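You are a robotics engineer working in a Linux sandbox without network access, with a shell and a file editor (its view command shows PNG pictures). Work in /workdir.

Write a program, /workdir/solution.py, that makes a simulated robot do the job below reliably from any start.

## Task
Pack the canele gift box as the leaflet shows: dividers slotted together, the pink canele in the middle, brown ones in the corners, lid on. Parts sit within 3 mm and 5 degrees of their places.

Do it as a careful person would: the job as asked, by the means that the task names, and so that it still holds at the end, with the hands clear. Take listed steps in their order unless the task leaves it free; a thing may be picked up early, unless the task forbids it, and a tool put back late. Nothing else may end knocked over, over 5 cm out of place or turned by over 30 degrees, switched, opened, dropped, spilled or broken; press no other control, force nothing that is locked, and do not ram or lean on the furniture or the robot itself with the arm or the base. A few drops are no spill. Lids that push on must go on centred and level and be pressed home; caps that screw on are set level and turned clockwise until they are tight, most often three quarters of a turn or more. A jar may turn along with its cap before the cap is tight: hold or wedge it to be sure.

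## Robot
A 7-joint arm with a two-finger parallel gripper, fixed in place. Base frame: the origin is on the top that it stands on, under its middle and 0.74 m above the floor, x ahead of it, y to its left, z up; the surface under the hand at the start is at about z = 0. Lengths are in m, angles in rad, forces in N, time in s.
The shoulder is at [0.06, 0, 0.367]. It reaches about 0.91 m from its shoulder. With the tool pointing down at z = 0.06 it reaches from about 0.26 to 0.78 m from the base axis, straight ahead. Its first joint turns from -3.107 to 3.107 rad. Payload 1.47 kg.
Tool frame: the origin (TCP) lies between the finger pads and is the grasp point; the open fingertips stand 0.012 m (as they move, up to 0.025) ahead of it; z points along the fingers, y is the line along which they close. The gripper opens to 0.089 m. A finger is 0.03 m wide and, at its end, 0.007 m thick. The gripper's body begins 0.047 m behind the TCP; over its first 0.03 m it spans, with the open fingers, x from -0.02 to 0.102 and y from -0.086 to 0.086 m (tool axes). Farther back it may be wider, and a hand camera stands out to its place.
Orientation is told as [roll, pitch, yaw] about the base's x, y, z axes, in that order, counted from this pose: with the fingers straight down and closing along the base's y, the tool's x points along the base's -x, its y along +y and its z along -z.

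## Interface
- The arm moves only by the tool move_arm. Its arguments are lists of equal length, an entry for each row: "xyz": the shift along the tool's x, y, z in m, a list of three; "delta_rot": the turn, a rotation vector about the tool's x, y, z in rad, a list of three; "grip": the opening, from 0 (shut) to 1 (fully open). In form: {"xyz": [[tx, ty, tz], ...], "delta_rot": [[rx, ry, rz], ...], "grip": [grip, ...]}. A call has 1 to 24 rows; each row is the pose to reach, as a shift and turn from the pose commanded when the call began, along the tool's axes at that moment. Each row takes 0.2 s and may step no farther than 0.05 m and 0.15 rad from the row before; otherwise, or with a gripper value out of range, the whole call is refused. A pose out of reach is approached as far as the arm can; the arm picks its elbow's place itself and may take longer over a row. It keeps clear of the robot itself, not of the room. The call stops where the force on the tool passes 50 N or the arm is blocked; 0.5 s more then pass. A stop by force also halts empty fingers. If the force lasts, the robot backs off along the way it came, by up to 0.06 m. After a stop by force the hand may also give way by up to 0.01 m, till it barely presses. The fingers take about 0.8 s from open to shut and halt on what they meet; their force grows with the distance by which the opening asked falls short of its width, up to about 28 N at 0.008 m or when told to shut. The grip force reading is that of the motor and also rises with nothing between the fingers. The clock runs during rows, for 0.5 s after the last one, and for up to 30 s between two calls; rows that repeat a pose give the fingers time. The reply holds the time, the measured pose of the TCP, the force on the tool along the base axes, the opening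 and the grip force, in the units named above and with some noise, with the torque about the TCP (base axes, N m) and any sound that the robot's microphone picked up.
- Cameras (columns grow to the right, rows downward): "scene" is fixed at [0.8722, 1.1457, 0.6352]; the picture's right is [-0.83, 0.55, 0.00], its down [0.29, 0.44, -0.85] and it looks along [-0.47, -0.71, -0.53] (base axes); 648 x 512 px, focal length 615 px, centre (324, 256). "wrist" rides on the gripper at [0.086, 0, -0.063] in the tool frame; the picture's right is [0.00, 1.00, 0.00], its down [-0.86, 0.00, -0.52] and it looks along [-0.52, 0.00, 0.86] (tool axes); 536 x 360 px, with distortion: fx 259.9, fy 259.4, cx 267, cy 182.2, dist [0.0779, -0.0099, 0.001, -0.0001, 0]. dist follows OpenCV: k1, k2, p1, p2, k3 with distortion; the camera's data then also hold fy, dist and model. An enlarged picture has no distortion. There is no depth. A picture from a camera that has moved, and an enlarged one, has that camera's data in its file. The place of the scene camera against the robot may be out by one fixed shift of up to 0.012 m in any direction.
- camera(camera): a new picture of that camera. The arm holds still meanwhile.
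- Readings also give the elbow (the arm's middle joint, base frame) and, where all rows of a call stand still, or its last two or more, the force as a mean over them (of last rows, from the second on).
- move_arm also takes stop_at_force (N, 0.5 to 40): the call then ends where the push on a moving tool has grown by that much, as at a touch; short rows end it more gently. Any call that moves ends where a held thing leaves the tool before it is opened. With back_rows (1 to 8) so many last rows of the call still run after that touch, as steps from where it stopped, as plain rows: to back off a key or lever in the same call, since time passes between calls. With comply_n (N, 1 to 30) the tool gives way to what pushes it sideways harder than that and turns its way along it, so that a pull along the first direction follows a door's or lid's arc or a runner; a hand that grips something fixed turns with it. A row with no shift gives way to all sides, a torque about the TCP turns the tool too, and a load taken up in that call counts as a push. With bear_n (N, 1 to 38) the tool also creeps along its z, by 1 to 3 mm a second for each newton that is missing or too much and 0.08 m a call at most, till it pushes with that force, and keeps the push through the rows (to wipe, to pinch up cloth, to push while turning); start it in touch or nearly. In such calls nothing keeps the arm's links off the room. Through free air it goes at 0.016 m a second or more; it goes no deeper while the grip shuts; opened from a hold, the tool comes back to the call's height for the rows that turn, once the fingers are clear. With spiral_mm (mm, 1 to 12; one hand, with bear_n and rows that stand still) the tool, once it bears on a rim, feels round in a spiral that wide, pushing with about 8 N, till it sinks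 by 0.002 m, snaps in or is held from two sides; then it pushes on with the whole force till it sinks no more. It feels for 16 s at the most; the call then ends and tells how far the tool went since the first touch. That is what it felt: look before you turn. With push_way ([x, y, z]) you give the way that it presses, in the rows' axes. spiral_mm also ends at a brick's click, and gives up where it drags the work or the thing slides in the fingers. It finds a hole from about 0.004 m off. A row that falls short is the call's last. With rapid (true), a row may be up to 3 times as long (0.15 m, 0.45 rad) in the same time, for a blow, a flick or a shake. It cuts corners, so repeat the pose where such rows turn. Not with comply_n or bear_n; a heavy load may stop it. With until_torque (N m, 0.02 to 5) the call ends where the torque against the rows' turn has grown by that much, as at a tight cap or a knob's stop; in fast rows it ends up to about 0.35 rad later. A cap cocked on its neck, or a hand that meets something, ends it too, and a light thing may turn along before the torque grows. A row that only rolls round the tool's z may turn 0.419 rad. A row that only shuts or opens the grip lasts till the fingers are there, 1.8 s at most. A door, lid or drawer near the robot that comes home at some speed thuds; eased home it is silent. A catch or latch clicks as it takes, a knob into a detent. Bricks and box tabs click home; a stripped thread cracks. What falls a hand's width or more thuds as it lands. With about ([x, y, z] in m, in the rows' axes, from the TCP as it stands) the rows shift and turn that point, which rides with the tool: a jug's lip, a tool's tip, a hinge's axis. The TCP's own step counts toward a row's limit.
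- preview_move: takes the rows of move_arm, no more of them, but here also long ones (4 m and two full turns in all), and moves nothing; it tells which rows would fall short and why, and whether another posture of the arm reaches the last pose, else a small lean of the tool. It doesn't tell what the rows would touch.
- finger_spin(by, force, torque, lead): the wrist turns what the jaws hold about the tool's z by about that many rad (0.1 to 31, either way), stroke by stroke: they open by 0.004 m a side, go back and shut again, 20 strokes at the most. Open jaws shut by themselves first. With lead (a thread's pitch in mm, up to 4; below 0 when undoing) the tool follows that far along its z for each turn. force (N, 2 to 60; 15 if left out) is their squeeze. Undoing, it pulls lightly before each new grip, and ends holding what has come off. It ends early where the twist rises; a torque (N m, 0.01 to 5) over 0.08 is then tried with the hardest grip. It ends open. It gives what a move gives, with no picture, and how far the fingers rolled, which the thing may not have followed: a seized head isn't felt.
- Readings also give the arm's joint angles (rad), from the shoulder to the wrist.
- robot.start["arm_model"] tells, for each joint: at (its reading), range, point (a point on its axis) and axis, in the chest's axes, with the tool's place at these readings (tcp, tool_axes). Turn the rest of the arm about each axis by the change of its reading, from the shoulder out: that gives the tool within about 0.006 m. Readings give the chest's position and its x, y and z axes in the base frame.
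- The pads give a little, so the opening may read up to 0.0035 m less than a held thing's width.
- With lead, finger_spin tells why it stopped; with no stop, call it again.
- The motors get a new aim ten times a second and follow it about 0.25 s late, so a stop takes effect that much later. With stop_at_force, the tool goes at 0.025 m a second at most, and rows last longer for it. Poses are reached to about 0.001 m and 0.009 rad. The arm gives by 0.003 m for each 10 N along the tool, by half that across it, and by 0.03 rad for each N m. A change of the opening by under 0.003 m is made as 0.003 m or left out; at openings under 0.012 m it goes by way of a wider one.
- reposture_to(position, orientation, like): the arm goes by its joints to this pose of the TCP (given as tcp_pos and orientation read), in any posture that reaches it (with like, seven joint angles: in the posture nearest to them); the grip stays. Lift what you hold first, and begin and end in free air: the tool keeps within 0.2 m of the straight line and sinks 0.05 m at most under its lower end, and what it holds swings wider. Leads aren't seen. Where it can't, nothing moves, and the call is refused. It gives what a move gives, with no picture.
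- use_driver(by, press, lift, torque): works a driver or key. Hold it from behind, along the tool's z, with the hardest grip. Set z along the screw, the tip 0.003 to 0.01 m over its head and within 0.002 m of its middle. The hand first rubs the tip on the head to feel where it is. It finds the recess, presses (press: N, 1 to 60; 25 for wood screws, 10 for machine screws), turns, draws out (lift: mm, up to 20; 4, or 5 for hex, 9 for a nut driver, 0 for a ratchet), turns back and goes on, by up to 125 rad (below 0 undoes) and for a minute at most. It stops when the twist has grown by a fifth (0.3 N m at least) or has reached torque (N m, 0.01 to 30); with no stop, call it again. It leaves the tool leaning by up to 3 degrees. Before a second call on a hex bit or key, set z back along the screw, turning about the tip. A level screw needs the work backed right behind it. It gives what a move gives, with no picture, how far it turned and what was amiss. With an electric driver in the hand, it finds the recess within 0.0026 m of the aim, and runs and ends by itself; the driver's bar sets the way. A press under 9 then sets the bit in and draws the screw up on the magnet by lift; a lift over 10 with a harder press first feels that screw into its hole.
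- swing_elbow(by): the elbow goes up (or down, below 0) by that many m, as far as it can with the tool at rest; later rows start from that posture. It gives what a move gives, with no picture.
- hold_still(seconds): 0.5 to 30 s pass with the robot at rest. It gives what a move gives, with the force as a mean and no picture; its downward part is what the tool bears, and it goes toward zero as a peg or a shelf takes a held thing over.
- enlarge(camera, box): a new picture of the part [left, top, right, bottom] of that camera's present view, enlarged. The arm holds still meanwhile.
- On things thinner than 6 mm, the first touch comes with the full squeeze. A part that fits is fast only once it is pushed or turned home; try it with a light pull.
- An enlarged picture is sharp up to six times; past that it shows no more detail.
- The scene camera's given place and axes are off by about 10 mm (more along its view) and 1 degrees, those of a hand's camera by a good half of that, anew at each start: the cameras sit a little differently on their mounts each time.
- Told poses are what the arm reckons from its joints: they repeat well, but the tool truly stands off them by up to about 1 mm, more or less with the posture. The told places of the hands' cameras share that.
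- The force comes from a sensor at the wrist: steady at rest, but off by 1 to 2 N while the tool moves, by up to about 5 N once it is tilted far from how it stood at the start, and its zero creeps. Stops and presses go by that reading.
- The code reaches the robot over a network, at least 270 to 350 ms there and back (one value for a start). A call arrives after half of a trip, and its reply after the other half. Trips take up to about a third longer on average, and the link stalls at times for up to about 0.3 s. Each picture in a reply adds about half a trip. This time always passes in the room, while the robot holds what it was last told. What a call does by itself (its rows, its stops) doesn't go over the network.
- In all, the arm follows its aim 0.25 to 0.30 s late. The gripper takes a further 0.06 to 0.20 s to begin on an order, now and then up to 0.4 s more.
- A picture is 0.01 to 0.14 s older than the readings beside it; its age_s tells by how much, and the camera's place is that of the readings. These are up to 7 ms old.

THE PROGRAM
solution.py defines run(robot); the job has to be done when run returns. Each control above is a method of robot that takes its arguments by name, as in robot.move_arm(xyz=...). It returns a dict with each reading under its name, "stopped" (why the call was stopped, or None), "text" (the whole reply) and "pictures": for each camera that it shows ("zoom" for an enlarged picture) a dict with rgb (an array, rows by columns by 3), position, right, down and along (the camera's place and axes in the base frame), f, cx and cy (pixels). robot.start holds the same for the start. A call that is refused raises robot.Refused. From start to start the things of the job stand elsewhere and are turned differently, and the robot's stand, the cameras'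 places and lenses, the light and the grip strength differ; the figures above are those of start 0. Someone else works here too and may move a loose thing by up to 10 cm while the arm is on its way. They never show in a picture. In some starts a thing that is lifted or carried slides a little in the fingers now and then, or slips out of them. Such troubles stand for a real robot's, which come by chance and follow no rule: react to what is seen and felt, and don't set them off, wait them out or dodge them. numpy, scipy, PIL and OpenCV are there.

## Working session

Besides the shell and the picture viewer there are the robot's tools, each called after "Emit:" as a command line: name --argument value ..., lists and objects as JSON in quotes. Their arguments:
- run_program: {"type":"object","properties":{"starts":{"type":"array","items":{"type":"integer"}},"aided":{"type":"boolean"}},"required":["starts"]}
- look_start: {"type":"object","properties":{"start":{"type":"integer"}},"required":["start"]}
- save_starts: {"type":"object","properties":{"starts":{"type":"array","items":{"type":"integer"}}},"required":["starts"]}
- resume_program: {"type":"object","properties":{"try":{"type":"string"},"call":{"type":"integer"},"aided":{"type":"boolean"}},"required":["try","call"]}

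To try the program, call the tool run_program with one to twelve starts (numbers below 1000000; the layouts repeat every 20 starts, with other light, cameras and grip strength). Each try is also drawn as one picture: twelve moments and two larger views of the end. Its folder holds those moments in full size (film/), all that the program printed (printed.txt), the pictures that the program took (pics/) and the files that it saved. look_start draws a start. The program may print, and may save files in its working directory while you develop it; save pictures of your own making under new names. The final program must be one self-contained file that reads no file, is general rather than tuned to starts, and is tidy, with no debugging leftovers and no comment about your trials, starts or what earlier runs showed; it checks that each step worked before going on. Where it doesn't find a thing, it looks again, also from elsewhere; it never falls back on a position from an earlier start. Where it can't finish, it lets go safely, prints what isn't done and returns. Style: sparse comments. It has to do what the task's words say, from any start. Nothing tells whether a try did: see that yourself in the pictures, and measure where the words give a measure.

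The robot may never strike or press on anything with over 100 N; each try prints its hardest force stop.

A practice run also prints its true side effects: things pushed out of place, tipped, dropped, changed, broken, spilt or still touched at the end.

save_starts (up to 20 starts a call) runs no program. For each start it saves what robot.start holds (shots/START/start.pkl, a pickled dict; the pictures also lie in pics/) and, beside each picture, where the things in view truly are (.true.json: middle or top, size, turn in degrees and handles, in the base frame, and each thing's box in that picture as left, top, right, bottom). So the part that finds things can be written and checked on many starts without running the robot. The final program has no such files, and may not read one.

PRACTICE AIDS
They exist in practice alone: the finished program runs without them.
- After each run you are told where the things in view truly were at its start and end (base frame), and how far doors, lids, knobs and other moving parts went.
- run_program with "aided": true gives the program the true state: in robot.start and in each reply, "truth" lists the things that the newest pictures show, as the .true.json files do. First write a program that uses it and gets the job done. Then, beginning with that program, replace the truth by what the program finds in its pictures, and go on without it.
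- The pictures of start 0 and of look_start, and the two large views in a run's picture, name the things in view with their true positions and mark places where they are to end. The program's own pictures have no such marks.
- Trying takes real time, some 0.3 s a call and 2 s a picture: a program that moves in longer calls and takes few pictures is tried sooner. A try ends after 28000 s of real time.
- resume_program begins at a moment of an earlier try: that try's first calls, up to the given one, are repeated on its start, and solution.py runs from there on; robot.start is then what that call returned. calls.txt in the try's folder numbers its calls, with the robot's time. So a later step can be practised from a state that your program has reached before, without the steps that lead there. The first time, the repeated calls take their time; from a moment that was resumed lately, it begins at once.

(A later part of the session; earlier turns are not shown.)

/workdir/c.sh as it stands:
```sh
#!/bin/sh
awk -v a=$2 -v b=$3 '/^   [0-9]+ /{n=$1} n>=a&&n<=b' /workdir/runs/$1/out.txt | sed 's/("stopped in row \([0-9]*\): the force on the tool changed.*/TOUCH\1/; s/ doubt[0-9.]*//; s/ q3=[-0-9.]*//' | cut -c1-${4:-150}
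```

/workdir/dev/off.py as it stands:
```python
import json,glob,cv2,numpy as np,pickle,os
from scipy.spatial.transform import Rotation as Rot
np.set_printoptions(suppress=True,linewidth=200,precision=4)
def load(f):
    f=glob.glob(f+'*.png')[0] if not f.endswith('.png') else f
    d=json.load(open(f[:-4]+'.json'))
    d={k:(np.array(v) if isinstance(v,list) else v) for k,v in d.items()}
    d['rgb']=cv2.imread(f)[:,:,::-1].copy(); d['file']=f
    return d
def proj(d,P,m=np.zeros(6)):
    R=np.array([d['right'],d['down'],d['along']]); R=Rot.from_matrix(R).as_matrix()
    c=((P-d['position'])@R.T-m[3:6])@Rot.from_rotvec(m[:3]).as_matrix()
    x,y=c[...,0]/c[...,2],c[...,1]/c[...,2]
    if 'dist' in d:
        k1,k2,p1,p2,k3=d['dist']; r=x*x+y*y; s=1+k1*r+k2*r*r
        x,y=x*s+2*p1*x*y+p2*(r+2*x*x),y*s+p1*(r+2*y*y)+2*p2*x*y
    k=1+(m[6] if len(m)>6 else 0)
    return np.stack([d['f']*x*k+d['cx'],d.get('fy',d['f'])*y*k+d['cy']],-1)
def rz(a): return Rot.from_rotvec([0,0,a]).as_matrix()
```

Emit:
run_program --starts '[31,21,25,27,29,30,34,36]' --aided true

```text
start 31: the program ran to its end; ended at 1177 s after 685 calls; force stops 0; side effects: none; picture: runs/034_start31/film.png
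truly, at the start (base frame, m): paulownia box middle [0.402, 0.385, 0.016], turned 95.0 degrees; box divider middle [0.386, 0.53, 0.023], turned 173.0 degrees; box divider middle [0.39, 0.564, 0.023], turned 173.0 degrees; box divider middle [0.394, 0.598, 0.023], turned 173.0 degrees; box divider middle [0.398, 0.632, 0.023], turned 173.0 degrees; plain canele middle [0.325, 0.055, 0.029], turned 90.0 degrees; plain canele middle [0.325, 0.13, 0.029], turned 107.0 degrees; plain canele middle [0.325, 0.205, 0.029], turned 124.0 degrees; plain canele middle [0.4, 0.055, 0.029], turned 141.0 degrees; matcha canele middle [0.4, 0.13, 0.029], turned 158.0 degrees; matcha canele middle [0.4, 0.205, 0.029], turned 175.0 degrees; matcha canele middle [0.456, -0.023, 0.017], turned 165.0 degrees; matcha canele middle [0.475, 0.13, 0.029], turned -151.0 degrees; berry canele middle [0.475, 0.205, 0.029], turned -134.0 degrees; wooden box lid middle [0.407, 0.77, 0.036], turned 92.0 degrees; canele board middle [0.4, 0.13, 0.005], turned 90.0 degrees
truly, at the end (base frame, m): paulownia box middle [0.403, 0.391, 0.016], turned 95.0 degrees; box divider middle [0.43, 0.393, 0.019], turned -85.0 degrees; box divider middle [0.376, 0.388, 0.019], turned -85.0 degrees; box divider middle [0.406, 0.363, 0.019], turned -175.0 degrees; plain canele middle [0.354, 0.332, 0.025], turned 90.0 degrees; plain canele middle [0.462, 0.341, 0.025], turned 141.0 degrees; matcha canele middle [0.408, 0.336, 0.025], turned 172.0 degrees; matcha canele middle [0.459, 0.389, 0.025], turned -158.0 degrees; berry canele middle [0.405, 0.384, 0.025], turned -154.0 degrees; wooden box lid middle [0.406, 0.503, 0.062], turned 94.0 degrees; divider board middle [0.391, 0.58, 0.01], turned 83.0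 degrees; canele box leaflet middle [0.159, 0.408, 0.133], turned 88.0 degrees; canele board middle [0.4, 0.13, 0.005], turned 90.0 degrees
T 103 pack_canele the move was stopped: stopped in row 7: the held thing left the tool; the commanded pose is now the measured one
T 126 move_canele the fingers met something beside the canele
T 126 pack_canele the fingers met something beside the canele
T 149 move_canele the fingers met something beside the canele
T 149 pack_canele the fingers met something beside the canele
T 170 move_canele there is no room to set the canele down
T 170 pack_canele there is no room to set the canele down
T 281 pack_canele the move was stopped: stopped in row 5: the held thing left the tool; the commanded pose is now the measured one
DROP 564 7 14
T 564 pack_lid the move was stopped: the held thing left the tool (injected)
T 576 lay_lid_aside the arm does not get there
T 576 pack_lid the arm does not get there
T 588 lay_lid_aside the arm does not get there
T 588 pack_lid the arm does not get there
T 600 lay_lid_aside the arm does not get there
T 600 pack_lid the arm does not get there
T 628 lay_lid_aside the arm does not get there
T 628 pack_lid the arm does not get there
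T 656 lay_lid_aside the arm does not get there
T 656 pack_lid the arm does not get there
T 684 lay_lid_aside the arm does not get there
T 684 pack_lid the arm does not get there
Stopped, as the arm does not get there. Not done: the lid.
off 0.9 0.9 1.4 0.6 0.7 1.1 0.7 0.7 0.5 calls 685

start 21: the program ran to its end; ended at 726 s after 388 calls; force stops 0; side effects: none; picture: runs/034_start21/film.png
truly, at the start (base frame, m): paulownia box middle [0.405, 0.373, 0.016], turned 83.0 degrees; box divider middle [0.414, 0.524, 0.023], turned -174.0 degrees; box divider middle [0.41, 0.557, 0.023], turned -174.0 degrees; box divider middle [0.407, 0.591, 0.023], turned -174.0 degrees; box divider middle [0.403, 0.625, 0.023], turned -174.0 degrees; plain canele middle [0.33, 0.045, 0.029], turned 21.0 degrees; plain canele middle [0.325, 0.13, 0.029], turned 107.0 degrees; plain canele middle [0.325, 0.205, 0.029], turned 124.0 degrees; plain canele middle [0.4, 0.055, 0.029], turned 141.0 degrees; matcha canele middle [0.4, 0.13, 0.029], turned 158.0 degrees; matcha canele middle [0.4, 0.205, 0.029], turned 175.0 degrees; matcha canele middle [0.475, 0.055, 0.029], turned -168.0 degrees; matcha canele middle [0.475, 0.13, 0.029], turned -151.0 degrees; berry canele middle [0.475, 0.205, 0.029], turned -134.0 degrees; wooden box lid middle [0.396, 0.768, 0.036], turned 178.0 degrees; canele board middle [0.4, 0.13, 0.005], turned 90.0 degrees
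truly, at the end (base frame, m): paulownia box middle [0.405, 0.375, 0.016], turned 84.0 degrees; wooden box lid middle [0.405, 0.376, 0.042], turned 174.0 degrees; canele box leaflet middle [0.158, 0.382, 0.133], turned 89.0 degrees; divider board middle [0.408, 0.574, 0.01], turned 96.0 degrees; canele board middle [0.4, 0.13, 0.005], turned 90.0 degrees
T 114 pack_canele the pink canele is not clearly seen
DROP 356 3 5
T 356 pack_lid the move was stopped: the held thing left the tool (injected)
The gift box is packed.
off 1.0 0.5 0.5 1.0 1.2 0.5 0.5 1.4 1.1 calls 388

start 25: the program ran to its end; ended at 836 s after 435 calls; force stops 0; side effects: none; picture: runs/034_start25/film.png
truly, at the start (base frame, m): paulownia box middle [0.364, 0.336, 0.016], turned 99.0 degrees; box divider middle [0.35, 0.474, 0.023], turned -180.0 degrees; box divider middle [0.35, 0.508, 0.023], turned -180.0 degrees; box divider middle [0.35, 0.542, 0.023], turned -180.0 degrees; box divider middle [0.35, 0.576, 0.023], turned -180.0 degrees; plain canele middle [0.275, 0.005, 0.029], turned 90.0 degrees; plain canele middle [0.275, 0.08, 0.029], turned 107.0 degrees; plain canele middle [0.275, 0.155, 0.029], turned 124.0 degrees; plain canele middle [0.35, 0.005, 0.029], turned 141.0 degrees; matcha canele middle [0.35, 0.08, 0.029], turned 158.0 degrees; matcha canele middle [0.356, 0.183, 0.029], turned 40.0 degrees; matcha canele middle [0.419, -0.022, 0.029], turned -79.0 degrees; matcha canele middle [0.425, 0.08, 0.029], turned -151.0 degrees; berry canele middle [0.425, 0.155, 0.029], turned -134.0 degrees; wooden box lid middle [0.315, 0.73, 0.036], turned -77.0 degrees; canele board middle [0.35, 0.08, 0.005], turned 90.0 degrees
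truly, at the end (base frame, m): paulownia box middle [0.364, 0.337, 0.016], turned 98.0 degrees; wooden box lid middle [0.364, 0.338, 0.042], turned 99.0 degrees; canele box leaflet middle [0.118, 0.38, 0.133], turned 89.0 degrees; divider board middle [0.35, 0.525, 0.01], turned 90.0 degrees; canele board middle [0.35, 0.08, 0.005], turned 90.0 degrees
DROP 341 5 14
T 341 pack_lid the move was stopped: the held thing left the tool (injected)
The gift box is packed.
off 1.3 1.0 0.6 1.3 1.4 0.5 0.5 0.5 1.5 calls 435

start 27: the program ran to its end; ended at 1102 s after 667 calls; force stops 0; side effects: none; picture: runs/034_start27/film.png
truly, at the start (base frame, m): paulownia box middle [0.354, 0.384, 0.016], turned 80.0 degrees; box divider middle [0.363, 0.526, 0.023], turned -179.0 degrees; box divider middle [0.363, 0.56, 0.023], turned -179.0 degrees; box divider middle [0.362, 0.594, 0.023], turned -179.0 degrees; box divider middle [0.361, 0.628, 0.023], turned -179.0 degrees; plain canele middle [0.275, 0.055, 0.029], turned 90.0 degrees; plain canele middle [0.275, 0.13, 0.029], turned 107.0 degrees; plain canele middle [0.275, 0.205, 0.029], turned 124.0 degrees; plain canele middle [0.35, 0.055, 0.029], turned 141.0 degrees; matcha canele middle [0.35, 0.13, 0.029], turned 158.0 degrees; matcha canele middle [0.35, 0.205, 0.029], turned 175.0 degrees; matcha canele middle [0.425, 0.055, 0.029], turned -168.0 degrees; matcha canele middle [0.425, 0.13, 0.029], turned -151.0 degrees; berry canele middle [0.425, 0.205, 0.029], turned -134.0 degrees; wooden box lid middle [0.274, 0.785, 0.036], turned 22.0 degrees; canele board middle [0.35, 0.13, 0.005], turned 90.0 degrees
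truly, at the end (base frame, m): paulownia box middle [0.353, 0.383, 0.016], turned 80.0 degrees; box divider middle [0.38, 0.379, 0.019], turned -99.0 degrees; box divider middle [0.326, 0.388, 0.019], turned -99.0 degrees; box divider middle [0.349, 0.356, 0.019], turned 170.0 degrees; box divider middle [0.358, 0.41, 0.019], turned 170.0 degrees; plain canele middle [0.292, 0.338, 0.025], turned 91.0 degrees; plain canele middle [0.309, 0.446, 0.025], turned 107.0 degrees; plain canele middle [0.417, 0.427, 0.025], turned 124.0 degrees; plain canele middle [0.398, 0.32, 0.025], turned 141.0 degrees; matcha canele middle [0.407, 0.374, 0.025], turned 158.0 degrees; matcha canele middle [0.363, 0.437, 0.025], turned 175.0 degrees; matcha canele middle [0.344, 0.33, 0.025], turned -168.0 degrees; matcha canele middle [0.3, 0.393, 0.025], turned -150.0 degrees; berry canele middle [0.353, 0.384, 0.025], turned -134.0 degrees; wooden box lid middle [0.385, 0.583, 0.041], turned -12.0 degrees; canele box leaflet middle [0.11, 0.391, 0.133], turned 92.0 degrees
DROP 328 7 7
T 328 pack_lid the move was stopped: the held thing left the tool (injected)
T 374 pack_canele the brown canele is no longer there
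T 374 check_caneles the brown canele is no longer there
T 374 pack_lid the brown canele is no longer there
T 420 pack_canele the brown canele is no longer there
T 420 check_caneles the brown canele is no longer there
T 420 pack_lid the brown canele is no longer there
T 466 pack_canele the brown canele is no longer there
T 466 check_caneles the brown canele is no longer there
T 466 pack_lid the brown canele is no longer there
T 532 pack_canele the brown canele is no longer there
T 532 check_caneles the brown canele is no longer there
T 532 pack_lid the brown canele is no longer there
T 599 pack_canele the brown canele is no longer there
T 599 check_caneles the brown canele is no longer there
T 599 pack_lid the brown canele is no longer there
T 665 pack_canele the brown canele is no longer there
T 665 check_caneles the brown canele is no longer there
T 665 pack_lid the brown canele is no longer there
Stopped, as the brown canele is no longer there. Not done: the lid.
off 2.0 0.6 1.3 0.8 0.7 1.0 0.8 1.1 1.1 calls 667

start 29: the program ran to its end; ended at 1302 s after 718 calls; force stops 0; side effects: none; picture: runs/034_start29/film.png
truly, at the start (base frame, m): paulownia box middle [0.371, 0.325, 0.016], turned 86.0 degrees; box divider middle [0.367, 0.477, 0.023], turned -179.0 degrees; box divider middle [0.367, 0.511, 0.023], turned -179.0 degrees; box divider middle [0.366, 0.545, 0.023], turned -179.0 degrees; box divider middle [0.365, 0.579, 0.023], turned -179.0 degrees; plain canele middle [0.274, -0.015, 0.029], turned 77.0 degrees; plain canele middle [0.275, 0.08, 0.029], turned 107.0 degrees; plain canele middle [0.275, 0.155, 0.029], turned 124.0 degrees; plain canele middle [0.35, 0.005, 0.029], turned 141.0 degrees; matcha canele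 middle [0.35, 0.08, 0.029], turned 158.0 degrees; matcha canele middle [0.35, 0.155, 0.029], turned 175.0 degrees; matcha canele middle [0.425, 0.005, 0.029], turned -168.0 degrees; matcha canele middle [0.425, 0.08, 0.029], turned -151.0 degrees; berry canele middle [0.425, 0.155, 0.029], turned -134.0 degrees; wooden box lid middle [0.441, 0.733, 0.036], turned -87.0 degrees; canele box leaflet middle [0.127, 0.425, 0.133], turned 92.0 degrees
truly, at the end (base frame, m): paulownia box middle [0.371, 0.324, 0.016], turned 87.0 degrees; wooden box lid middle [0.372, 0.324, 0.042], turned -93.0 degrees; canele box leaflet middle [0.126, 0.425, 0.133], turned 92.0 degrees; divider board middle [0.366, 0.527, 0.01], turned 91.0 degrees; canele board middle [0.35, 0.08, 0.005], turned 90.0 degrees
T 397 pack_canele the arm does not get there
T 431 pack_canele the arm does not get there
DROP 503 4 14
T 503 pack_lid the move was stopped: the held thing left the tool (injected)
T 558 pack_canele the brown canele is no longer there
T 558 check_caneles the brown canele is no longer there
T 558 pack_lid the brown canele is no longer there
T 612 pack_canele the brown canele is no longer there
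T 612 check_caneles the brown canele is no longer there
T 612 pack_lid the brown canele is no longer there
The gift box is packed.
off 0.8 0.7 0.8 0.7 0.6 0.9 0.9 1.0 0.5 calls 714

start 30: the program ran to its end; ended at 743 s after 411 calls; force stops 0; side effects: none; picture: runs/034_start30/film.png
truly, at the start (base frame, m): paulownia box middle [0.462, 0.313, 0.016], turned 95.0 degrees; box divider middle [0.436, 0.475, 0.023], turned 172.0 degrees; box divider middle [0.441, 0.509, 0.023], turned 172.0 degrees; box divider middle [0.445, 0.542, 0.023], turned 172.0 degrees; box divider middle [0.45, 0.576, 0.023], turned 172.0 degrees; plain canele middle [0.375, 0.005, 0.029], turned 90.0 degrees; plain canele middle [0.375, 0.08, 0.029], turned 107.0 degrees; plain canele middle [0.375, 0.155, 0.029], turned 124.0 degrees; plain canele middle [0.45, 0.005, 0.029], turned 141.0 degrees; matcha canele middle [0.45, 0.08, 0.029], turned 158.0 degrees; matcha canele middle [0.45, 0.155, 0.029], turned 175.0 degrees; matcha canele middle [0.524, -0.024, 0.029], turned -21.0 degrees; matcha canele middle [0.525, 0.08, 0.029], turned -151.0 degrees; berry canele middle [0.525, 0.155, 0.029], turned -134.0 degrees; wooden box lid middle [0.423, 0.749, 0.036], turned 52.0 degrees; canele board middle [0.45, 0.08, 0.005], turned 90.0 degrees
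truly, at the end (base frame, m): paulownia box middle [0.462, 0.313, 0.016], turned 95.0 degrees; wooden box lid middle [0.463, 0.313, 0.042], turned 95.0 degrees; canele box leaflet middle [0.212, 0.391, 0.133], turned 89.0 degrees; divider board middle [0.444, 0.526, 0.01], turned 82.0 degrees; canele board middle [0.45, 0.08, 0.005], turned 90.0 degrees
DROP 337 13 17
T 337 pack_lid the move was stopped: the held thing left the tool (injected)
The gift box is packed.
off 0.8 0.6 1.2 0.6 0.6 0.6 1.0 0.6 0.5 calls 411

start 34: the program ran to its end; ended at 988 s after 538 calls; force stops 0; side effects: none; picture: runs/034_start34/film.png
truly, at the start (base frame, m): paulownia box middle [0.395, 0.327, 0.016], turned 94.0 degrees; box divider middle [0.4, 0.474, 0.023], turned -180.0 degrees; box divider middle [0.4, 0.508, 0.023], turned -180.0 degrees; box divider middle [0.4, 0.542, 0.023], turned -180.0 degrees; box divider middle [0.4, 0.576, 0.023], turned -180.0 degrees; plain canele middle [0.325, 0.005, 0.029], turned 90.0 degrees; plain canele middle [0.325, 0.08, 0.029], turned 107.0 degrees; plain canele middle [0.325, 0.155, 0.029], turned 124.0 degrees; plain canele middle [0.4, 0.005, 0.029], turned 141.0 degrees; matcha canele middle [0.4, 0.08, 0.029], turned 158.0 degrees; matcha canele middle [0.4, 0.155, 0.029], turned 175.0 degrees; matcha canele middle [0.46, -0.063, 0.019], turned -77.0 degrees; matcha canele middle [0.475, 0.08, 0.029], turned -151.0 degrees; berry canele middle [0.475, 0.155, 0.029], turned -134.0 degrees; wooden box lid middle [0.377, 0.74, 0.036], turned 115.0 degrees; canele board middle [0.4, 0.08, 0.005], turned 90.0 degrees
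truly, at the end (base frame, m): paulownia box middle [0.395, 0.329, 0.016], turned 94.0 degrees; wooden box lid middle [0.395, 0.329, 0.042], turned 4.0 degrees; canele box leaflet middle [0.157, 0.362, 0.133], turned 88.0 degrees; divider board middle [0.4, 0.523, 0.01], turned 90.0 degrees; canele board middle [0.4, 0.08, 0.005], turned 90.0 degrees
T 110 pack_canele the move was stopped: stopped in row 6: the held thing left the tool; the commanded pose is now the measured one
T 154 pack_canele the green canele is not clearly seen
DROP 444 4 14
T 444 pack_lid the move was stopped: the held thing left the tool (injected)
The gift box is packed.
off 0.7 0.7 0.7 1.3 0.6 1.0 0.9 0.9 0.5 calls 538

start 36: the program ran to its end; ended at 865 s after 446 calls; force stops 0; side effects: none; picture: runs/034_start36/film.png
truly, at the start (base frame, m): paulownia box middle [0.388, 0.375, 0.016], turned 85.0 degrees; box divider middle [0.41, 0.529, 0.023], turned 178.0 degrees; box divider middle [0.411, 0.563, 0.023], turned 178.0 degrees; box divider middle [0.413, 0.597, 0.023], turned 178.0 degrees; box divider middle [0.414, 0.631, 0.023], turned 178.0 degrees; plain canele middle [0.325, 0.055, 0.029], turned 90.0 degrees; plain canele middle [0.325, 0.13, 0.029], turned 107.0 degrees; plain canele middle [0.325, 0.205, 0.029], turned 124.0 degrees; plain canele middle [0.4, 0.055, 0.029], turned 141.0 degrees; matcha canele middle [0.4, 0.13, 0.029], turned 158.0 degrees; matcha canele middle [0.4, 0.205, 0.029], turned 175.0 degrees; matcha canele middle [0.475, 0.055, 0.029], turned -168.0 degrees; matcha canele middle [0.475, 0.13, 0.029], turned -151.0 degrees; berry canele middle [0.475, 0.205, 0.029], turned -134.0 degrees; wooden box lid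 middle [0.301, 0.789, 0.036], turned 18.0 degrees; canele board middle [0.4, 0.13, 0.005], turned 90.0 degrees
truly, at the end (base frame, m): paulownia box middle [0.388, 0.376, 0.016], turned 85.0 degrees; wooden box lid middle [0.389, 0.376, 0.042], turned -6.0 degrees; canele box leaflet middle [0.165, 0.4, 0.133], turned 90.0 degrees; divider board middle [0.411, 0.578, 0.01], turned 88.0 degrees; canele board middle [0.4, 0.13, 0.005], turned 90.0 degrees
DROP 339 13 14
T 339 pack_lid the move was stopped: the held thing left the tool (injected)
The gift box is packed.
off 0.8 1.2 0.8 1.2 1.0 0.6 1.0 0.6 1.1 calls 446
```

```bash
cd /workdir && ./c.sh 034_start27 322 376 170 | grep -v "fit#.*track_box" | head -120
```

```text
   322 move t593 [272.  778.6 107. ] F[-0.1, 0.3, -0.4] w44.8/45.0 g0.0 q=1.2,0.0,1.1,-0.0,0.2,0.0 e0.43  
   323 move t595 [272.1 778.6  77.2] F[0.1, 0.3, -0.4] w44.8/45.0 g0.0 q=1.3,0.0,1.1,-0.0,0.2,0.0 e0.41 touch5 
   324 move t597 [272.  778.6  77.2] F[0.4, 0.1, -0.2] w23.5/0.0 g28.1 q=1.3,0.0,1.1,-0.0,0.2,0.0 e0.41  
   325 move t599 [272.  778.7 147.2] F[0.0, 0.2, -1.3] w23.5/0.0 g28.4 q=1.1,0.0,1.2,-0.0,0.2,0.0 e0.46  
   326 move t602 [398.9 652.6 146.2] F[-0.3, 0.1, -1.6] w23.5/0.0 g28.3 q=0.9,0.3,1.6,-0.1,0.0,-0.3 e0.52  
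   327 move t605 [382.4 575.8 183.9] F[-0.1, -0.2, -0.5] w35.6/35.5 g0.1 q=0.6,-0.5,2.0,0.2,-0.0,0.3 e0.57  (None, ['heard: thud'])
   328 move t606 [382.4 575.9 183.8] F[0.0, -0.3, -0.6] w0.0/0.0 g23.3 q=0.6,-0.5,2.0,0.2,-0.0,0.3 e0.57  
INJECTED drop row 7 of 7
TROUBLE pack_lid the move was stopped: the held thing left the tool (injected) call 328
   329 move t608 [382.4 575.9 183.8] F[0.1, -0.2, -0.5] w11.9/12.0 g0.0 q=0.6,-0.5,2.0,0.2,-0.0,0.3 e0.57  
STEP pack_lid
   330 move t611 [296.  393.6 241. ] F[0.1, -0.2, -0.4] w88.8/88.8 g0.0 q=0.1,-0.9,2.3,-0.4,0.8,1.6 e0.66  
   331 repo t613 [295.7 394.  241.2] F[-0.3, -0.1, -0.5] w88.8/-1.0 g0.1 q=0.0,-0.2,2.3,-0.5,0.8,1.7 e0.66  
   333 move t617 [323.6 622.7 227. ] F[-0.1, 0.0, -0.6] w88.8/88.8 g0.1 q=0.5,0.2,1.9,-0.5,0.1,0.4 e0.59  
   334 repo t619 [323.9 622.8 226.7] F[-0.1, -0.1, -0.1] w88.8/-1.0 g0.0 q=0.5,0.0,1.9,-0.0,0.1,0.0 e0.59  
     fit#335 fit_lid lid [386.6 582.3 0.0 y78.5 t0.0] d[-1.3  0.1  0. ] m0.41 n36 err [ 1.6 -0.7 -5.5] tyaw -12.0 ttilt 3
     fit#335 fit_lid lid [383.6 584.3 6.6 y78.1 t3.3] d[0.1 3.4 6.6] m0.83 n71 err [0.6 1.  1. ] tyaw -12.0 ttilt 3
     fit#335 fit_lid lid [345.3 591.4 0.0 y79.4 t0.0] d[ 1.9 -0.1  0. ] m0.09 n8 err [-39.7   8.4  -5.5] tyaw -12.0 ttilt 3
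     fit#335 fit_lid lid [345.6 592.3 8.9 y78.1 t2.5] d[ 2.8 -0.2  8.9] m0.29 n24 err [-37.9   9.1   3.4] tyaw -12.0 ttilt 3
     fit#335 fit_lid lid [386.7 582.5 0.0 y78.6 t0.0] d[-6.5 -3.8  0. ] m0.44 n38 err [ 1.7 -0.5 -5.5] tyaw -12.0 ttilt 3
     fit#335 fit_lid lid [383.5 584.5 6.7 y78.1 t3.5] d[ -5.1  -0.4 -18.3] m0.78 n67 err [0.6 1.  1.2] tyaw -12.0 ttilt 3
     fit#335 fit_lid lid [397.7 637.2 0.0 y78.5 t0.0] d[ 0.  -1.8  0. ] m0.14 n14 err [12.7 54.2 -5.5] tyaw -12.0 ttilt 3
     fit#335 fit_lid lid [394.2 637.9 8.0 y78.0 t4.6] d[ -0.1   1.8 -17. ] m0.25 n24 err [12.  54.8  2.4] tyaw -12.0 ttilt 3
STEP check_caneles
   336 move t623 [293.5 393.3 191.1] F[-0.2, 0.1, -0.5] w88.8/88.8 g0.0 q=0.3,-1.1,2.4,-0.1,0.6,1.4 e0.64  
   337 repo t625 [295.7 393.9 191.9] F[-0.4, -0.2, -0.4] w88.8/-1.0 g0.0 q=0.1,0.0,2.3,-0.6,0.7,1.8 e0.65  
STEP pack_canele
   339 move t628 [295.9 393.3 107.2] F[-0.3, -0.1, -0.5] w43.2/43.0 g0.1 q=0.4,-0.1,2.3,-0.8,0.5,2.0 e0.62  
   341 move t630 [294.8 393.4 191.3] F[-0.4, -0.2, -0.4] w88.3/88.8 g0.0 q=0.1,0.0,2.3,-0.6,0.7,1.8 e0.65  
     fit#340 canele_in_cell can-pink [354.1 384.1 6.0 y-9.8 t0.0] d[0.4 0.3 0. ] m0.88 n21 err [ 1.1  0.1 -0.5] tyaw -134.0 ttilt 0
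     fit#340 canele_in_cell can-pink [354.0 383.9 6.0 y0.0 t0.0] d[2.3 0.  0. ] m1.00 n24 err [ 1.  -0.1 -0.5] tyaw -134.0 ttilt 0
STEP pack_canele
   343 move t632 [304.9 447.  107. ] F[-0.4, -0.2, -0.4] w42.4/43.0 g0.0 q=0.5,-0.0,2.1,-0.7,0.6,1.9 e0.60  
   345 move t635 [295.6 393.9 191.3] F[-0.1, -0.1, -0.2] w88.8/88.8 g0.0 q=0.1,0.0,2.3,-0.6,0.7,1.8 e0.65  
     fit#344 canele_in_cell can-green [363.4 436.9 6.0 y-9.8 t0.0] d[ 0.5 -0.4  0. ] m1.00 n24 err [ 0.4 -0.1 -0.5] tyaw 175.0 ttilt 0
     fit#344 canele_in_cell can-green [363.4 437.0 6.0 y0.0 t0.0] d[ 2.4 -2.4  0. ] m1.00 n24 err [ 0.4 -0.  -0.5] tyaw 175.0 ttilt 0
STEP pack_canele
   347 move t637 [349.8 384.5 107. ] F[0.1, -0.3, -0.4] w42.9/43.0 g0.0 q=0.4,-0.1,2.3,-0.8,0.4,1.9 e0.62  
   349 move t639 [294.7 394.  191.4] F[-0.5, -0.2, -0.4] w88.8/88.8 g0.0 q=0.1,0.1,2.3,-0.6,0.7,1.8 e0.65  
     fit#348 canele_in_cell can-green [407.7 374.3 6.0 y-9.8 t0.0] d[ 0.4 -0.   0. ] m1.00 n24 err [ 0.7  0.3 -0.5] tyaw 158.0 ttilt 0
     fit#348 canele_in_cell can-green [407.9 374.3 6.0 y0.0 t0.0] d[ 2.6 -0.   0. ] m0.96 n23 err [ 0.9  0.3 -0.5] tyaw 158.0 ttilt 0
STEP pack_canele
   351 move t642 [262.4 347.4 107.2] F[-0.1, -0.5, -0.3] w43.2/43.0 g0.0 q=0.3,-0.1,2.5,-1.7,-0.0,1.7 e0.64  
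   352 repo t646 [262.6 347.6 107.6] F[0.0, 0.0, -0.3] w43.2/-1.0 g0.1 q=0.2,-0.0,2.7,0.6,-0.2,-0.3 e0.64  
   354 move t650 [294.7 393.5 191.8] F[-0.6, -0.1, -0.4] w88.8/88.8 g0.0 q=0.4,-1.2,2.4,0.1,0.6,1.3 e0.63  
   355 repo t652 [294.9 393.8 191.9] F[-0.5, 0.0, -0.5] w88.8/-1.0 g0.0 q=0.1,0.0,2.3,-0.6,0.7,1.8 e0.65  
     fit#353 canele_in_cell can-green [301.5 393.0 6.0 y-9.8 t0.0] d[1.2 0.3 0. ] m0.92 n22 err [ 1.5  0.  -0.5] tyaw -150.0 ttilt 0
     fit#353 canele_in_cell can-green [301.5 392.7 6.0 y0.0 t0.0] d[3.1 1.7 0. ] m0.96 n23 err [ 1.5 -0.3 -0.5] tyaw -150.0 ttilt 0
STEP pack_canele
   357 move t654 [286.4 339.9 107.1] F[-0.1, -0.2, -0.5] w42.9/43.0 g0.0 q=0.3,-0.1,2.5,-0.9,0.4,2.0 e0.64  
   359 move t657 [296.4 393.9 190.8] F[-0.3, -0.3, -0.5] w88.8/88.8 g0.0 q=0.1,0.0,2.3,-0.6,0.7,1.8 e0.65  
     fit#358 canele_in_cell can-green [344.7 329.7 6.0 y-9.8 t0.0] d[ 0.2 -0.4  0. ] m0.96 n23 err [ 0.7 -0.3 -0.5] tyaw -168.0 ttilt 0
     fit#358 canele_in_cell can-green [344.6 329.8 6.0 y0.0 t0.0] d[ 4.  -0.3  0. ] m1.00 n24 err [ 0.6 -0.2 -0.5] tyaw -168.0 ttilt 0
STEP pack_canele
   361 move t659 [359.4 437.8 106.8] F[-0.3, -0.3, -0.5] w42.9/43.0 g0.1 q=0.5,-0.0,2.1,-0.7,0.5,1.8 e0.60  
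   363 move t662 [295.6 393.2 190.8] F[-0.5, -0.1, -0.5] w88.8/88.8 g0.0 q=0.1,0.0,2.3,-0.6,0.6,1.8 e0.65  
     fit#362 canele_in_cell can-brown [417.1 427.3 6.0 y-9.9 t0.0] d[ 0.7 -0.5  0. ] m0.88 n21 err [ 0.1  0.3 -0.5] tyaw 124.0 ttilt 0
     fit#362 canele_in_cell can-brown [417.1 427.2 6.0 y0.0 t0.0] d[ 2.6 -0.8  0. ] m0.96 n23 err [ 0.1  0.2 -0.5] tyaw 124.0 ttilt 0
STEP pack_canele
   365 move t665 [251.2 456.7 107.1] F[-0.3, -0.2, -0.2] w43.2/43.0 g0.2 q=0.5,0.0,2.1,-0.7,0.6,2.0 e0.61  
   367 move t667 [295.5 393.2 191.4] F[-0.4, 0.0, -0.2] w88.3/88.8 g0.1 q=0.1,0.0,2.3,-0.6,0.7,1.8 e0.65  
   369 move t668 [295.5 393.7 191.4] F[-0.4, -0.1, -0.3] w88.3/88.8 g0.1 q=0.1,0.0,2.3,-0.6,0.7,1.8 e0.65  
   371 move t672 [314.4 136.5 255.7] F[0.0, 0.0, -0.6] w88.3/88.8 g0.0 q=-0.7,-0.3,2.9,-0.5,0.8,1.1 e0.62  
   373 move t675 [252.  454.8 117.5] F[-0.3, 0.1, -0.9] w42.9/43.0 g0.1 q=0.4,0.1,2.2,-0.7,0.6,2.0 e0.61  
   LOCATE failed, best 0
TROUBLE pack_canele the brown canele is no longer there call 374
TROUBLE check_caneles the brown canele is no longer there call 374
TROUBLE pack_lid the brown canele is no longer there call 374
   375 move t677 [252.  454.4 117.4] F[-0.2, -0.2, -0.5] w54.8/54.9 g0.0 q=0.4,0.0,2.2,-0.7,0.6,2.0 e0.61  
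   376 move t678 [251.7 454.7 120.5] F[-0.3, -0.2, -0.5] w54.8/54.9 g0.1 q=0.4,0.1,2.2,-0.7,0.6,2.0 e0.61  
STEP pack_lid
```

```bash
cd /workdir && ./c.sh 034_start31 556 590 170 | head -70
```

```text
   557 move t966 [402.1 761.3 106.5] F[-0.3, 1.2, -0.3] w44.7/45.0 g0.1 q=1.3,-0.0,1.0,-0.0,0.0,0.0 e0.39  
   558 move t968 [402.1 761.3  75.9] F[-0.3, 1.0, -0.4] w44.7/45.0 g0.0 q=1.4,0.0,0.9,-0.0,0.0,0.0 e0.36 touch5 
   559 move t970 [402.1 761.3  76.1] F[-0.6, 0.9, -0.5] w24.0/0.0 g27.9 q=1.4,0.0,0.9,-0.0,0.0,0.0 e0.36  
   560 move t972 [402.  761.4 146.7] F[-0.2, 1.3, -1.4] w24.0/0.0 g27.8 q=1.2,0.0,1.1,-0.0,0.1,0.0 e0.42  
   561 move t975 [382.  581.  182.3] F[-0.1, 1.4, -1.4] w24.0/0.0 g27.8 q=0.6,0.2,2.1,-0.2,-0.3,-0.1 e0.57  
     fit#562 lid_in_hand lid [386.0 590.1 105.6 y4.5 t0.3] d[ 0.4 -0.4 -0.6] m0.89 n51 err [-0.9  0.3  0.1] tyaw 95.0 ttilt 0
   563 move t979 [401.6 436.3 146.8] F[-0.3, 1.1, -0.5] w36.0/36.0 g0.0 q=0.6,0.3,2.4,-0.5,-0.6,-0.1 e0.58  
   564 move t980 [401.5 436.5 146.6] F[-0.3, 1.0, -0.4] w0.0/0.0 g22.4 q=0.6,0.3,2.4,-0.5,-0.6,-0.1 e0.58  
INJECTED drop row 7 of 14
TROUBLE pack_lid the move was stopped: the held thing left the tool (injected) call 564
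   565 move t982 [401.5 436.5 146.6] F[-0.3, 1.0, -0.3] w12.0/12.0 g0.1 q=0.6,0.3,2.4,-0.5,-0.6,-0.1 e0.58  
STEP pack_lid
   566 move t986 [343.7 386.6 241.1] F[-0.7, 0.8, -0.6] w88.5/88.8 g0.0 q=0.5,-1.5,2.3,0.3,0.6,0.7 e0.63  
   567 repo t988 [343.5 386.5 241.2] F[-0.8, 0.7, -0.4] w88.5/-1.0 g0.1 q=0.0,-0.1,2.3,-0.5,0.6,1.3 e0.66  
     fit#568 lid_sits lid [413.6 423.5 23.3 y6.8 t3.3] d[ 2.1 -1.1  3.3] m0.27 n28 err [  8.2 -81.5  -3.3] tyaw 94.0 ttilt 5
   569 move t992 [327.8 625.3 225.2] F[-0.3, 0.7, 0.0] w88.5/88.8 g0.0 q=0.6,0.3,1.9,-0.7,0.1,0.5 e0.59  
   570 repo t994 [326.  625.4 224.1] F[-0.5, 0.7, -0.3] w88.5/-1.0 g0.0 q=0.5,0.0,1.9,-0.0,0.1,0.0 e0.59  
   572 move t995 [313.8 666.9 208.8] F[0.0, 1.2, -0.3] w88.5/88.8 g0.1 q=0.7,0.0,1.8,-0.0,-0.1,0.0 e0.56  
   574 move t998 [350.4 547.7 247.8] F[-0.4, 0.4, -0.1] w88.5/88.8 g0.0 q=0.4,0.0,2.0,0.0,0.4,0.0 e0.62  
     fit#575 fit_lid lid [408.1 495.1 0.0 y4.2 t0.0] d[-0.2 -1.5  0. ] m0.38 n39 err [  2.1  -7.9 -26.5] tyaw 94.0 ttilt 5
     fit#575 fit_lid lid [403.7 500.8 28.1 y3.6 t5.1] d[-4.3  4.5 28.1] m0.77 n71 err [-1.2  0.8  1.4] tyaw 94.0 ttilt 5
     fit#575 fit_lid lid [404.9 540.9 0.0 y4.1 t0.0] d[-0.4 -0.7  0. ] m0.12 n12 err [ -1.1  37.9 -26.5] tyaw 94.0 ttilt 5
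     fit#575 fit_lid lid [401.8 535.7 24.4 y3.8 t4.8] d[-3.8 -5.7 24.4] m0.28 n29 err [-4.  35.7 -2.2] tyaw 94.0 ttilt 5
     fit#575 fit_lid lid [407.6 503.0 0.0 y3.8 t0.0] d[ 2.3 -2.8  0. ] m0.33 n34 err [  1.6  -0.  -26.5] tyaw 94.0 ttilt 5
     fit#575 fit_lid lid [403.6 500.9 28.1 y3.6 t5.1] d[-1.8 -4.6  3.1] m0.72 n66 err [-1.2  0.8  1.5] tyaw 94.0 ttilt 5
     fit#575 fit_lid lid [397.1 556.2 0.0 y8.2 t0.0] d[-2.1 -0.2  0. ] m0.04 n4 err [ -8.9  53.2 -26.5] tyaw 94.0 ttilt 5
     fit#575 fit_lid lid [400.5 554.2 22.8 y3.7 t5.2] d[ 1.  -2.6 -2.2] m0.26 n27 err [-5.3 54.4 -3.8] tyaw 94.0 ttilt 5
STEP lay_lid_aside
   576 move t1001 [396.2 493.1 158.2] F[-0.3, 0.4, -0.7] w60.5/60.0 g0.1 q=0.5,-0.1,2.2,-0.0,-0.1,0.0 e0.60  
TROUBLE lay_lid_aside the arm does not get there call 576
TROUBLE pack_lid the arm does not get there call 576
   577 move t1002 [395.  493.4 158. ] F[-0.5, 0.6, -0.2] w72.5/72.5 g0.1 q=0.5,-0.1,2.2,-0.0,-0.1,0.0 e0.60  
STEP pack_lid
   578 move t1005 [343.6 386.7 241.3] F[-0.3, 0.6, -0.1] w88.5/88.8 g0.1 q=0.2,-1.4,2.4,-0.1,0.6,1.0 e0.65  
   579 repo t1008 [343.  386.3 241.3] F[-0.7, 0.7, -0.5] w88.5/-1.0 g0.0 q=0.0,0.0,2.3,-0.5,0.6,1.3 e0.66  
     fit#580 lid_sits lid [413.1 423.0 23.4 y6.8 t3.6] d[ 1.5 -1.5  3.4] m0.28 n29 err [  8.  -82.1  -3.2] tyaw 94.0 ttilt 5
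   581 move t1012 [327.6 625.5 225.3] F[-0.1, 0.6, -0.1] w88.5/88.8 g0.1 q=0.6,0.3,1.9,-0.7,0.1,0.5 e0.59  
   582 repo t1014 [326.6 625.5 224.5] F[-0.3, 0.5, -0.3] w88.5/-1.0 g0.0 q=0.5,0.0,1.9,0.0,0.1,-0.0 e0.59  
   584 move t1015 [314.  666.6 208.6] F[0.1, 0.9, -0.6] w88.5/88.8 g0.0 q=0.7,-0.0,1.8,-0.0,-0.1,0.0 e0.56  
   586 move t1018 [350.3 546.1 247.9] F[-0.4, 0.3, -0.3] w88.5/88.8 g0.1 q=0.3,-0.0,2.0,0.0,0.4,-0.0 e0.62  
     fit#587 fit_lid lid [408.5 495.5 0.0 y4.3 t0.0] d[ 0.3 -1.2  0. ] m0.38 n39 err [  2.5  -7.5 -26.5] tyaw 94.0 ttilt 5
     fit#587 fit_lid lid [403.7 500.9 28.2 y3.6 t5.2] d[-4.3  4.6 28.2] m0.71 n65 err [-0.9  0.9  1.5] tyaw 94.0 ttilt 5
     fit#587 fit_lid lid [405.5 538.3 0.0 y4.3 t0.0] d[ 0.1 -3.3  0. ] m0.14 n15 err [ -0.5  35.3 -26.5] tyaw 94.0 ttilt 5
     fit#587 fit_lid lid [401.8 538.1 24.0 y3.8 t4.8] d[-3.6 -3.4 24. ] m0.27 n28 err [-4.1 38.1 -2.6] tyaw 94.0 ttilt 5
     fit#587 fit_lid lid [407.9 503.3 0.0 y3.8 t0.0] d[ 2.6 -2.5  0. ] m0.31 n33 err [  1.9   0.3 -26.5] tyaw 94.0 ttilt 5
     fit#587 fit_lid lid [403.7 501.0 28.2 y3.6 t5.3] d[-1.8 -4.5  3.2] m0.71 n65 err [-0.9  0.9  1.6] tyaw 94.0 ttilt 5
     fit#587 fit_lid lid [397.7 556.1 0.0 y8.0 t0.0] d[-1.6 -0.3  0. ] m0.03 n3 err [ -8.3  53.1 -26.5] tyaw 94.0 ttilt 5
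     fit#587 fit_lid lid [400.7 554.1 22.7 y3.7 t5.1] d[ 1.2 -2.6 -2.3] m0.26 n27 err [-5.1 54.3 -3.9] tyaw 94.0 ttilt 5
STEP lay_lid_aside
   588 move t1021 [395.5 494.6 159.3] F[-0.4, 0.5, -0.3] w60.5/60.0 g0.0 q=0.5,-0.1,2.2,0.0,-0.1,0.0 e0.60  
TROUBLE lay_lid_aside the arm does not get there call 588
TROUBLE pack_lid the arm does not get there call 588
   589 move t1023 [396.5 493.8 159. ] F[-0.6, 0.4, -0.2] w72.5/72.5 g0.1 q=0.5,-0.1,2.2,0.0,-0.1,-0.0 e0.60  
STEP pack_lid
   590 move t1026 [344.7 386.  241.1] F[-0.5, 0.8, -0.2] w88.5/88.8 g0.1 q=0.2,-1.4,2.4,-0.1,0.6,1.1 e0.65  
```

```bash
cd /workdir && cat dev/r.py; ls runs/034_start27/pics | sed -n 1,3p; ./c.sh 034_start29 385 434 150 | grep -v "fit#.*track_box" | head -90
```

```text
import sys; sys.path.insert(0,'/workdir/dev'); sys.path.insert(0,'/workdir')
from off import *
from core import *
import core
class Run:
    def __init__(s,name):
        s.dir=glob.glob('/workdir/runs/'+name)[0]; s.log=pickle.load(open(s.dir+'/log.pkl','rb'))
        s.lens=Lens()
        if s.log['lens']: s.lens.mount,s.lens.tint=s.log['lens']
        fs=sorted(glob.glob(s.dir+'/pics/*zoom.png'),key=lambda f:int(os.path.basename(f).split('_')[0]))
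        sc=json.load(open(s.dir+'/pics/000_scene.json'))['position'] if os.path.exists(s.dir+'/pics/000_scene.json') else [9,9,9]
        fs=[f for f in fs if np.linalg.norm(np.array(json.load(open(f[:-4]+'.json'))['position'])-sc)>0.01]
        fs=fs[len(fs)-len(s.log['pics']):]
        s.pics={p['n']:dict(p,file=f) for p,f in zip(s.log['pics'],fs)}
    def view(s,n):
        p=s.pics[n]; d=load(p['file']); w=View(d,s.lens); w.rgb=d['rgb']; w.truth=p['truth']; w.hand=p['hand']; w.box=p['box']; w.n=n; w.width=p['width']
        for k in (-1,1): w=w.without(finger_points(p['width'],k),p['hand'])
        return w
    def fits(s,who=None,model=None):
        return [f for f in s.log['fits'] if (who is None or f['who']==who) and (model is None or f['model'].startswith(model))]
def draw(w,model=None,pose=None,reach=0.0015,img=None):
    im=(np.ascontiguousarray(w.rgb[:,:,::-1]) if img is None else img).copy()
    cs,_=cv2.findContours(w.hidden,cv2.RETR_LIST,cv2.CHAIN_APPROX_SIMPLE); cv2.drawContours(im,cs,-1,(255,255,0),1)
    if model is not None:
        for a,b,_,c in model.edges(between(pose,w.camera)[:3,3]):
            p=w.project(np.array([a,b]),pose)[0]; cv2.line(im,tuple((p[0]*16).astype(int)),tuple((p[1]*16).astype(int)),(255,0,0),1,cv2.LINE_AA,4)
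        P,e,n,_=trace(w,model,pose,reach)
        for q in e: cv2.circle(im,tuple((q*16).astype(int)),16,(0,255,0),-1,cv2.LINE_AA,4)
    return im
def gray(m,lo=0,hi=1): return cv2.cvtColor((np.clip((m-lo)/(hi-lo),0,1)*255).astype(np.uint8),cv2.COLOR_GRAY2BGR)
def crop(w,im,pose,half=0.04,size=260,z=0.018):
    c,d=w.project(np.array([[0,0,z]]),pose); r=half*w.focal/d[0]; k=size/(2*r)
    return cv2.warpAffine(im,np.array([[k,0,size/2-k*c[0,0]],[0,k,size/2-k*c[0,1]]]),(size,size),flags=cv2.INTER_CUBIC)
def grid(ims,cols,out,scale=1):
    ims=list(ims)
    while len(ims)%cols: ims.append(np.zeros_like(ims[0]))
    m=np.vstack([np.hstack(ims[i:i+cols]) for i in range(0,len(ims),cols)])
    cv2.imwrite(out,cv2.resize(m,None,fx=scale,fy=scale,interpolation=cv2.INTER_AREA))
def show(T): return np.r_[T[:3,3]*1000,np.degrees(yaw_of(T)),np.degrees(tilt_of(T))].round(1)
def tru(w,name): return [t for t in w.truth if t['name']==name]
TN={"pink":"berry canele","green":"matcha canele","brown":"plain canele"}
000_scene.json
000_scene.png
000_wrist.json
   385 repo t726 [334.3 325.8 255.8] F[0.1, 0.4, -0.2] w88.7/-1.0 g0.0 q=-0.1,0.0,2.5,-0.3,0.7,1.2 e0.66  
   387 move t728 [454.5 319.5 255.3] F[0.5, 0.6, -0.4] w88.7/88.8 g0.0 q=0.1,-0.1,2.2,-0.3,0.7,1.0 e0.65  
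   389 move t731 [359.8 508.1 253.8] F[0.0, 0.5, -0.7] w88.7/88.8 g0.0 q=0.3,0.2,2.0,-0.1,0.6,0.1 e0.63  
   391 move t733 [454.3 480.8 247.2] F[-0.2, 0.9, -1.3] w88.7/88.8 g0.0 q=0.4,0.2,2.0,-0.1,0.4,0.1 e0.62  
   393 move t737 [340.2 624.1 222.8] F[-0.1, 1.3, -1.2] w88.7/88.8 g0.0 q=0.6,0.1,1.9,-0.3,0.0,0.3 e0.59  
   394 repo t739 [338.9 624.  222.8] F[0.0, 1.4, -1.0] w88.7/-1.0 g0.1 q=0.5,0.0,1.9,-0.0,0.0,0.0 e0.59  
   396 move t742 [431.4 609.8 209.1] F[0.3, 1.7, -1.5] w88.7/88.8 g0.1 q=0.7,0.0,1.8,-0.0,-0.1,0.0 e0.56  
   LOCATE failed, best 0
TROUBLE pack_canele the arm does not get there call 397
   398 move t744 [431.6 608.8 209. ] F[0.3, 1.7, -1.4] w88.7/88.8 g0.1 q=0.7,0.0,1.8,-0.0,-0.1,0.0 e0.56  
STEP pack_canele
   399 move t747 [283.2 222.2 107.2] F[0.4, 0.9, -1.2] w43.2/43.0 g0.2 q=0.1,0.3,3.0,-0.3,-0.3,-0.1 e0.65  
   401 move t752 [312.4 327.9 190.6] F[0.4, 1.1, -0.9] w88.7/88.8 g0.1 q=-0.0,-1.0,2.6,-0.7,0.5,1.6 e0.66  
   402 repo t755 [311.7 326.9 191.7] F[0.6, 0.8, -0.5] w88.7/-1.0 g0.0 q=-0.0,-0.4,2.6,-0.7,0.5,1.6 e0.66  
   404 move t756 [310.3 327.2 190.5] F[0.3, 1.1, -0.5] w88.7/88.8 g0.0 q=-0.0,-0.4,2.6,-0.7,0.5,1.6 e0.66  
   405 repo t758 [311.1 326.9 190.7] F[0.5, 0.8, -0.9] w88.7/-1.0 g0.1 q=-0.0,-0.4,2.6,-0.7,0.5,1.6 e0.66  
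   407 move t761 [340.8  82.4 255.7] F[0.2, 0.7, -0.6] w88.7/88.8 g0.0 q=-0.9,-0.7,2.9,-0.8,0.9,1.0 e0.58  
   408 repo t763 [340.5  81.7 255.7] F[0.3, 0.3, -0.5] w88.7/-1.0 g0.0 q=-0.8,0.0,3.0,-0.1,0.7,0.5 e0.62  
   410 move t764 [322.8 105.9 255.8] F[0.7, 0.6, -0.6] w88.7/88.8 g0.1 q=-0.8,0.1,3.0,-0.1,0.7,0.6 e0.61  
   412 move t767 [442.7 100.9 255.2] F[0.1, 0.6, -0.5] w88.7/88.8 g0.0 q=-0.3,0.0,2.7,-0.2,0.5,0.5 e0.66  
   414 move t771 [352.4 -95.6 257.5] F[0.0, 0.0, -0.3] w88.7/88.8 g0.1 q=-0.6,-0.4,2.8,-0.2,0.8,-0.1 e0.64  
   415 repo t774 [351.  -95.5 258.3] F[-0.3, 0.3, -0.2] w88.7/-1.0 g0.1 q=-0.6,-0.0,2.8,0.0,0.8,-0.3 e0.64  
   417 move t775 [432.3 -99.9 254.5] F[0.3, 0.4, -1.0] w88.7/88.8 g0.0 q=-0.3,0.0,2.7,0.1,0.6,-0.3 e0.66  
   419 move t779 [334.1 325.7 255.1] F[0.5, 0.4, -0.6] w88.7/88.8 g0.0 q=-0.2,1.0,2.5,-0.0,0.7,1.0 e0.66  
   420 repo t781 [334.2 325.2 255.1] F[0.3, 0.6, -0.7] w88.7/-1.0 g0.1 q=-0.1,0.0,2.5,-0.3,0.7,1.2 e0.66  
   422 move t784 [453.9 319.8 256.4] F[0.4, 0.8, -0.8] w88.7/88.8 g0.0 q=0.1,-0.1,2.2,-0.3,0.7,1.0 e0.65  
   424 move t787 [359.2 508.3 254.8] F[0.1, 0.6, -0.8] w88.7/88.8 g0.0 q=0.3,0.2,2.0,-0.1,0.6,0.1 e0.63  
   426 move t789 [453.7 480.5 247.4] F[-0.4, 1.4, -0.7] w88.7/88.8 g0.1 q=0.4,0.2,2.0,-0.1,0.4,0.1 e0.62  
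   428 move t792 [339.5 623.9 222.2] F[-0.2, 1.5, -1.2] w88.7/88.8 g0.0 q=0.6,0.1,1.9,-0.3,0.0,0.2 e0.59  
   430 move t794 [431.6 607.8 208.5] F[-0.5, 2.2, -1.4] w88.7/88.8 g0.1 q=0.7,-0.0,1.8,-0.3,-0.1,0.2 e0.56  
   LOCATE failed, best 0
TROUBLE pack_canele the arm does not get there call 431
   432 move t797 [432.1 608.1 208.3] F[-0.2, 1.9, -1.2] w88.7/88.8 g0.0 q=0.7,-0.0,1.8,-0.3,-0.1,0.2 e0.57  
STEP pack_canele
   433 move t800 [280.6 222.4 107.7] F[0.3, 1.2, -0.9] w43.2/43.0 g0.0 q=0.1,0.0,3.0,-0.4,-0.3,0.0 e0.65  
```

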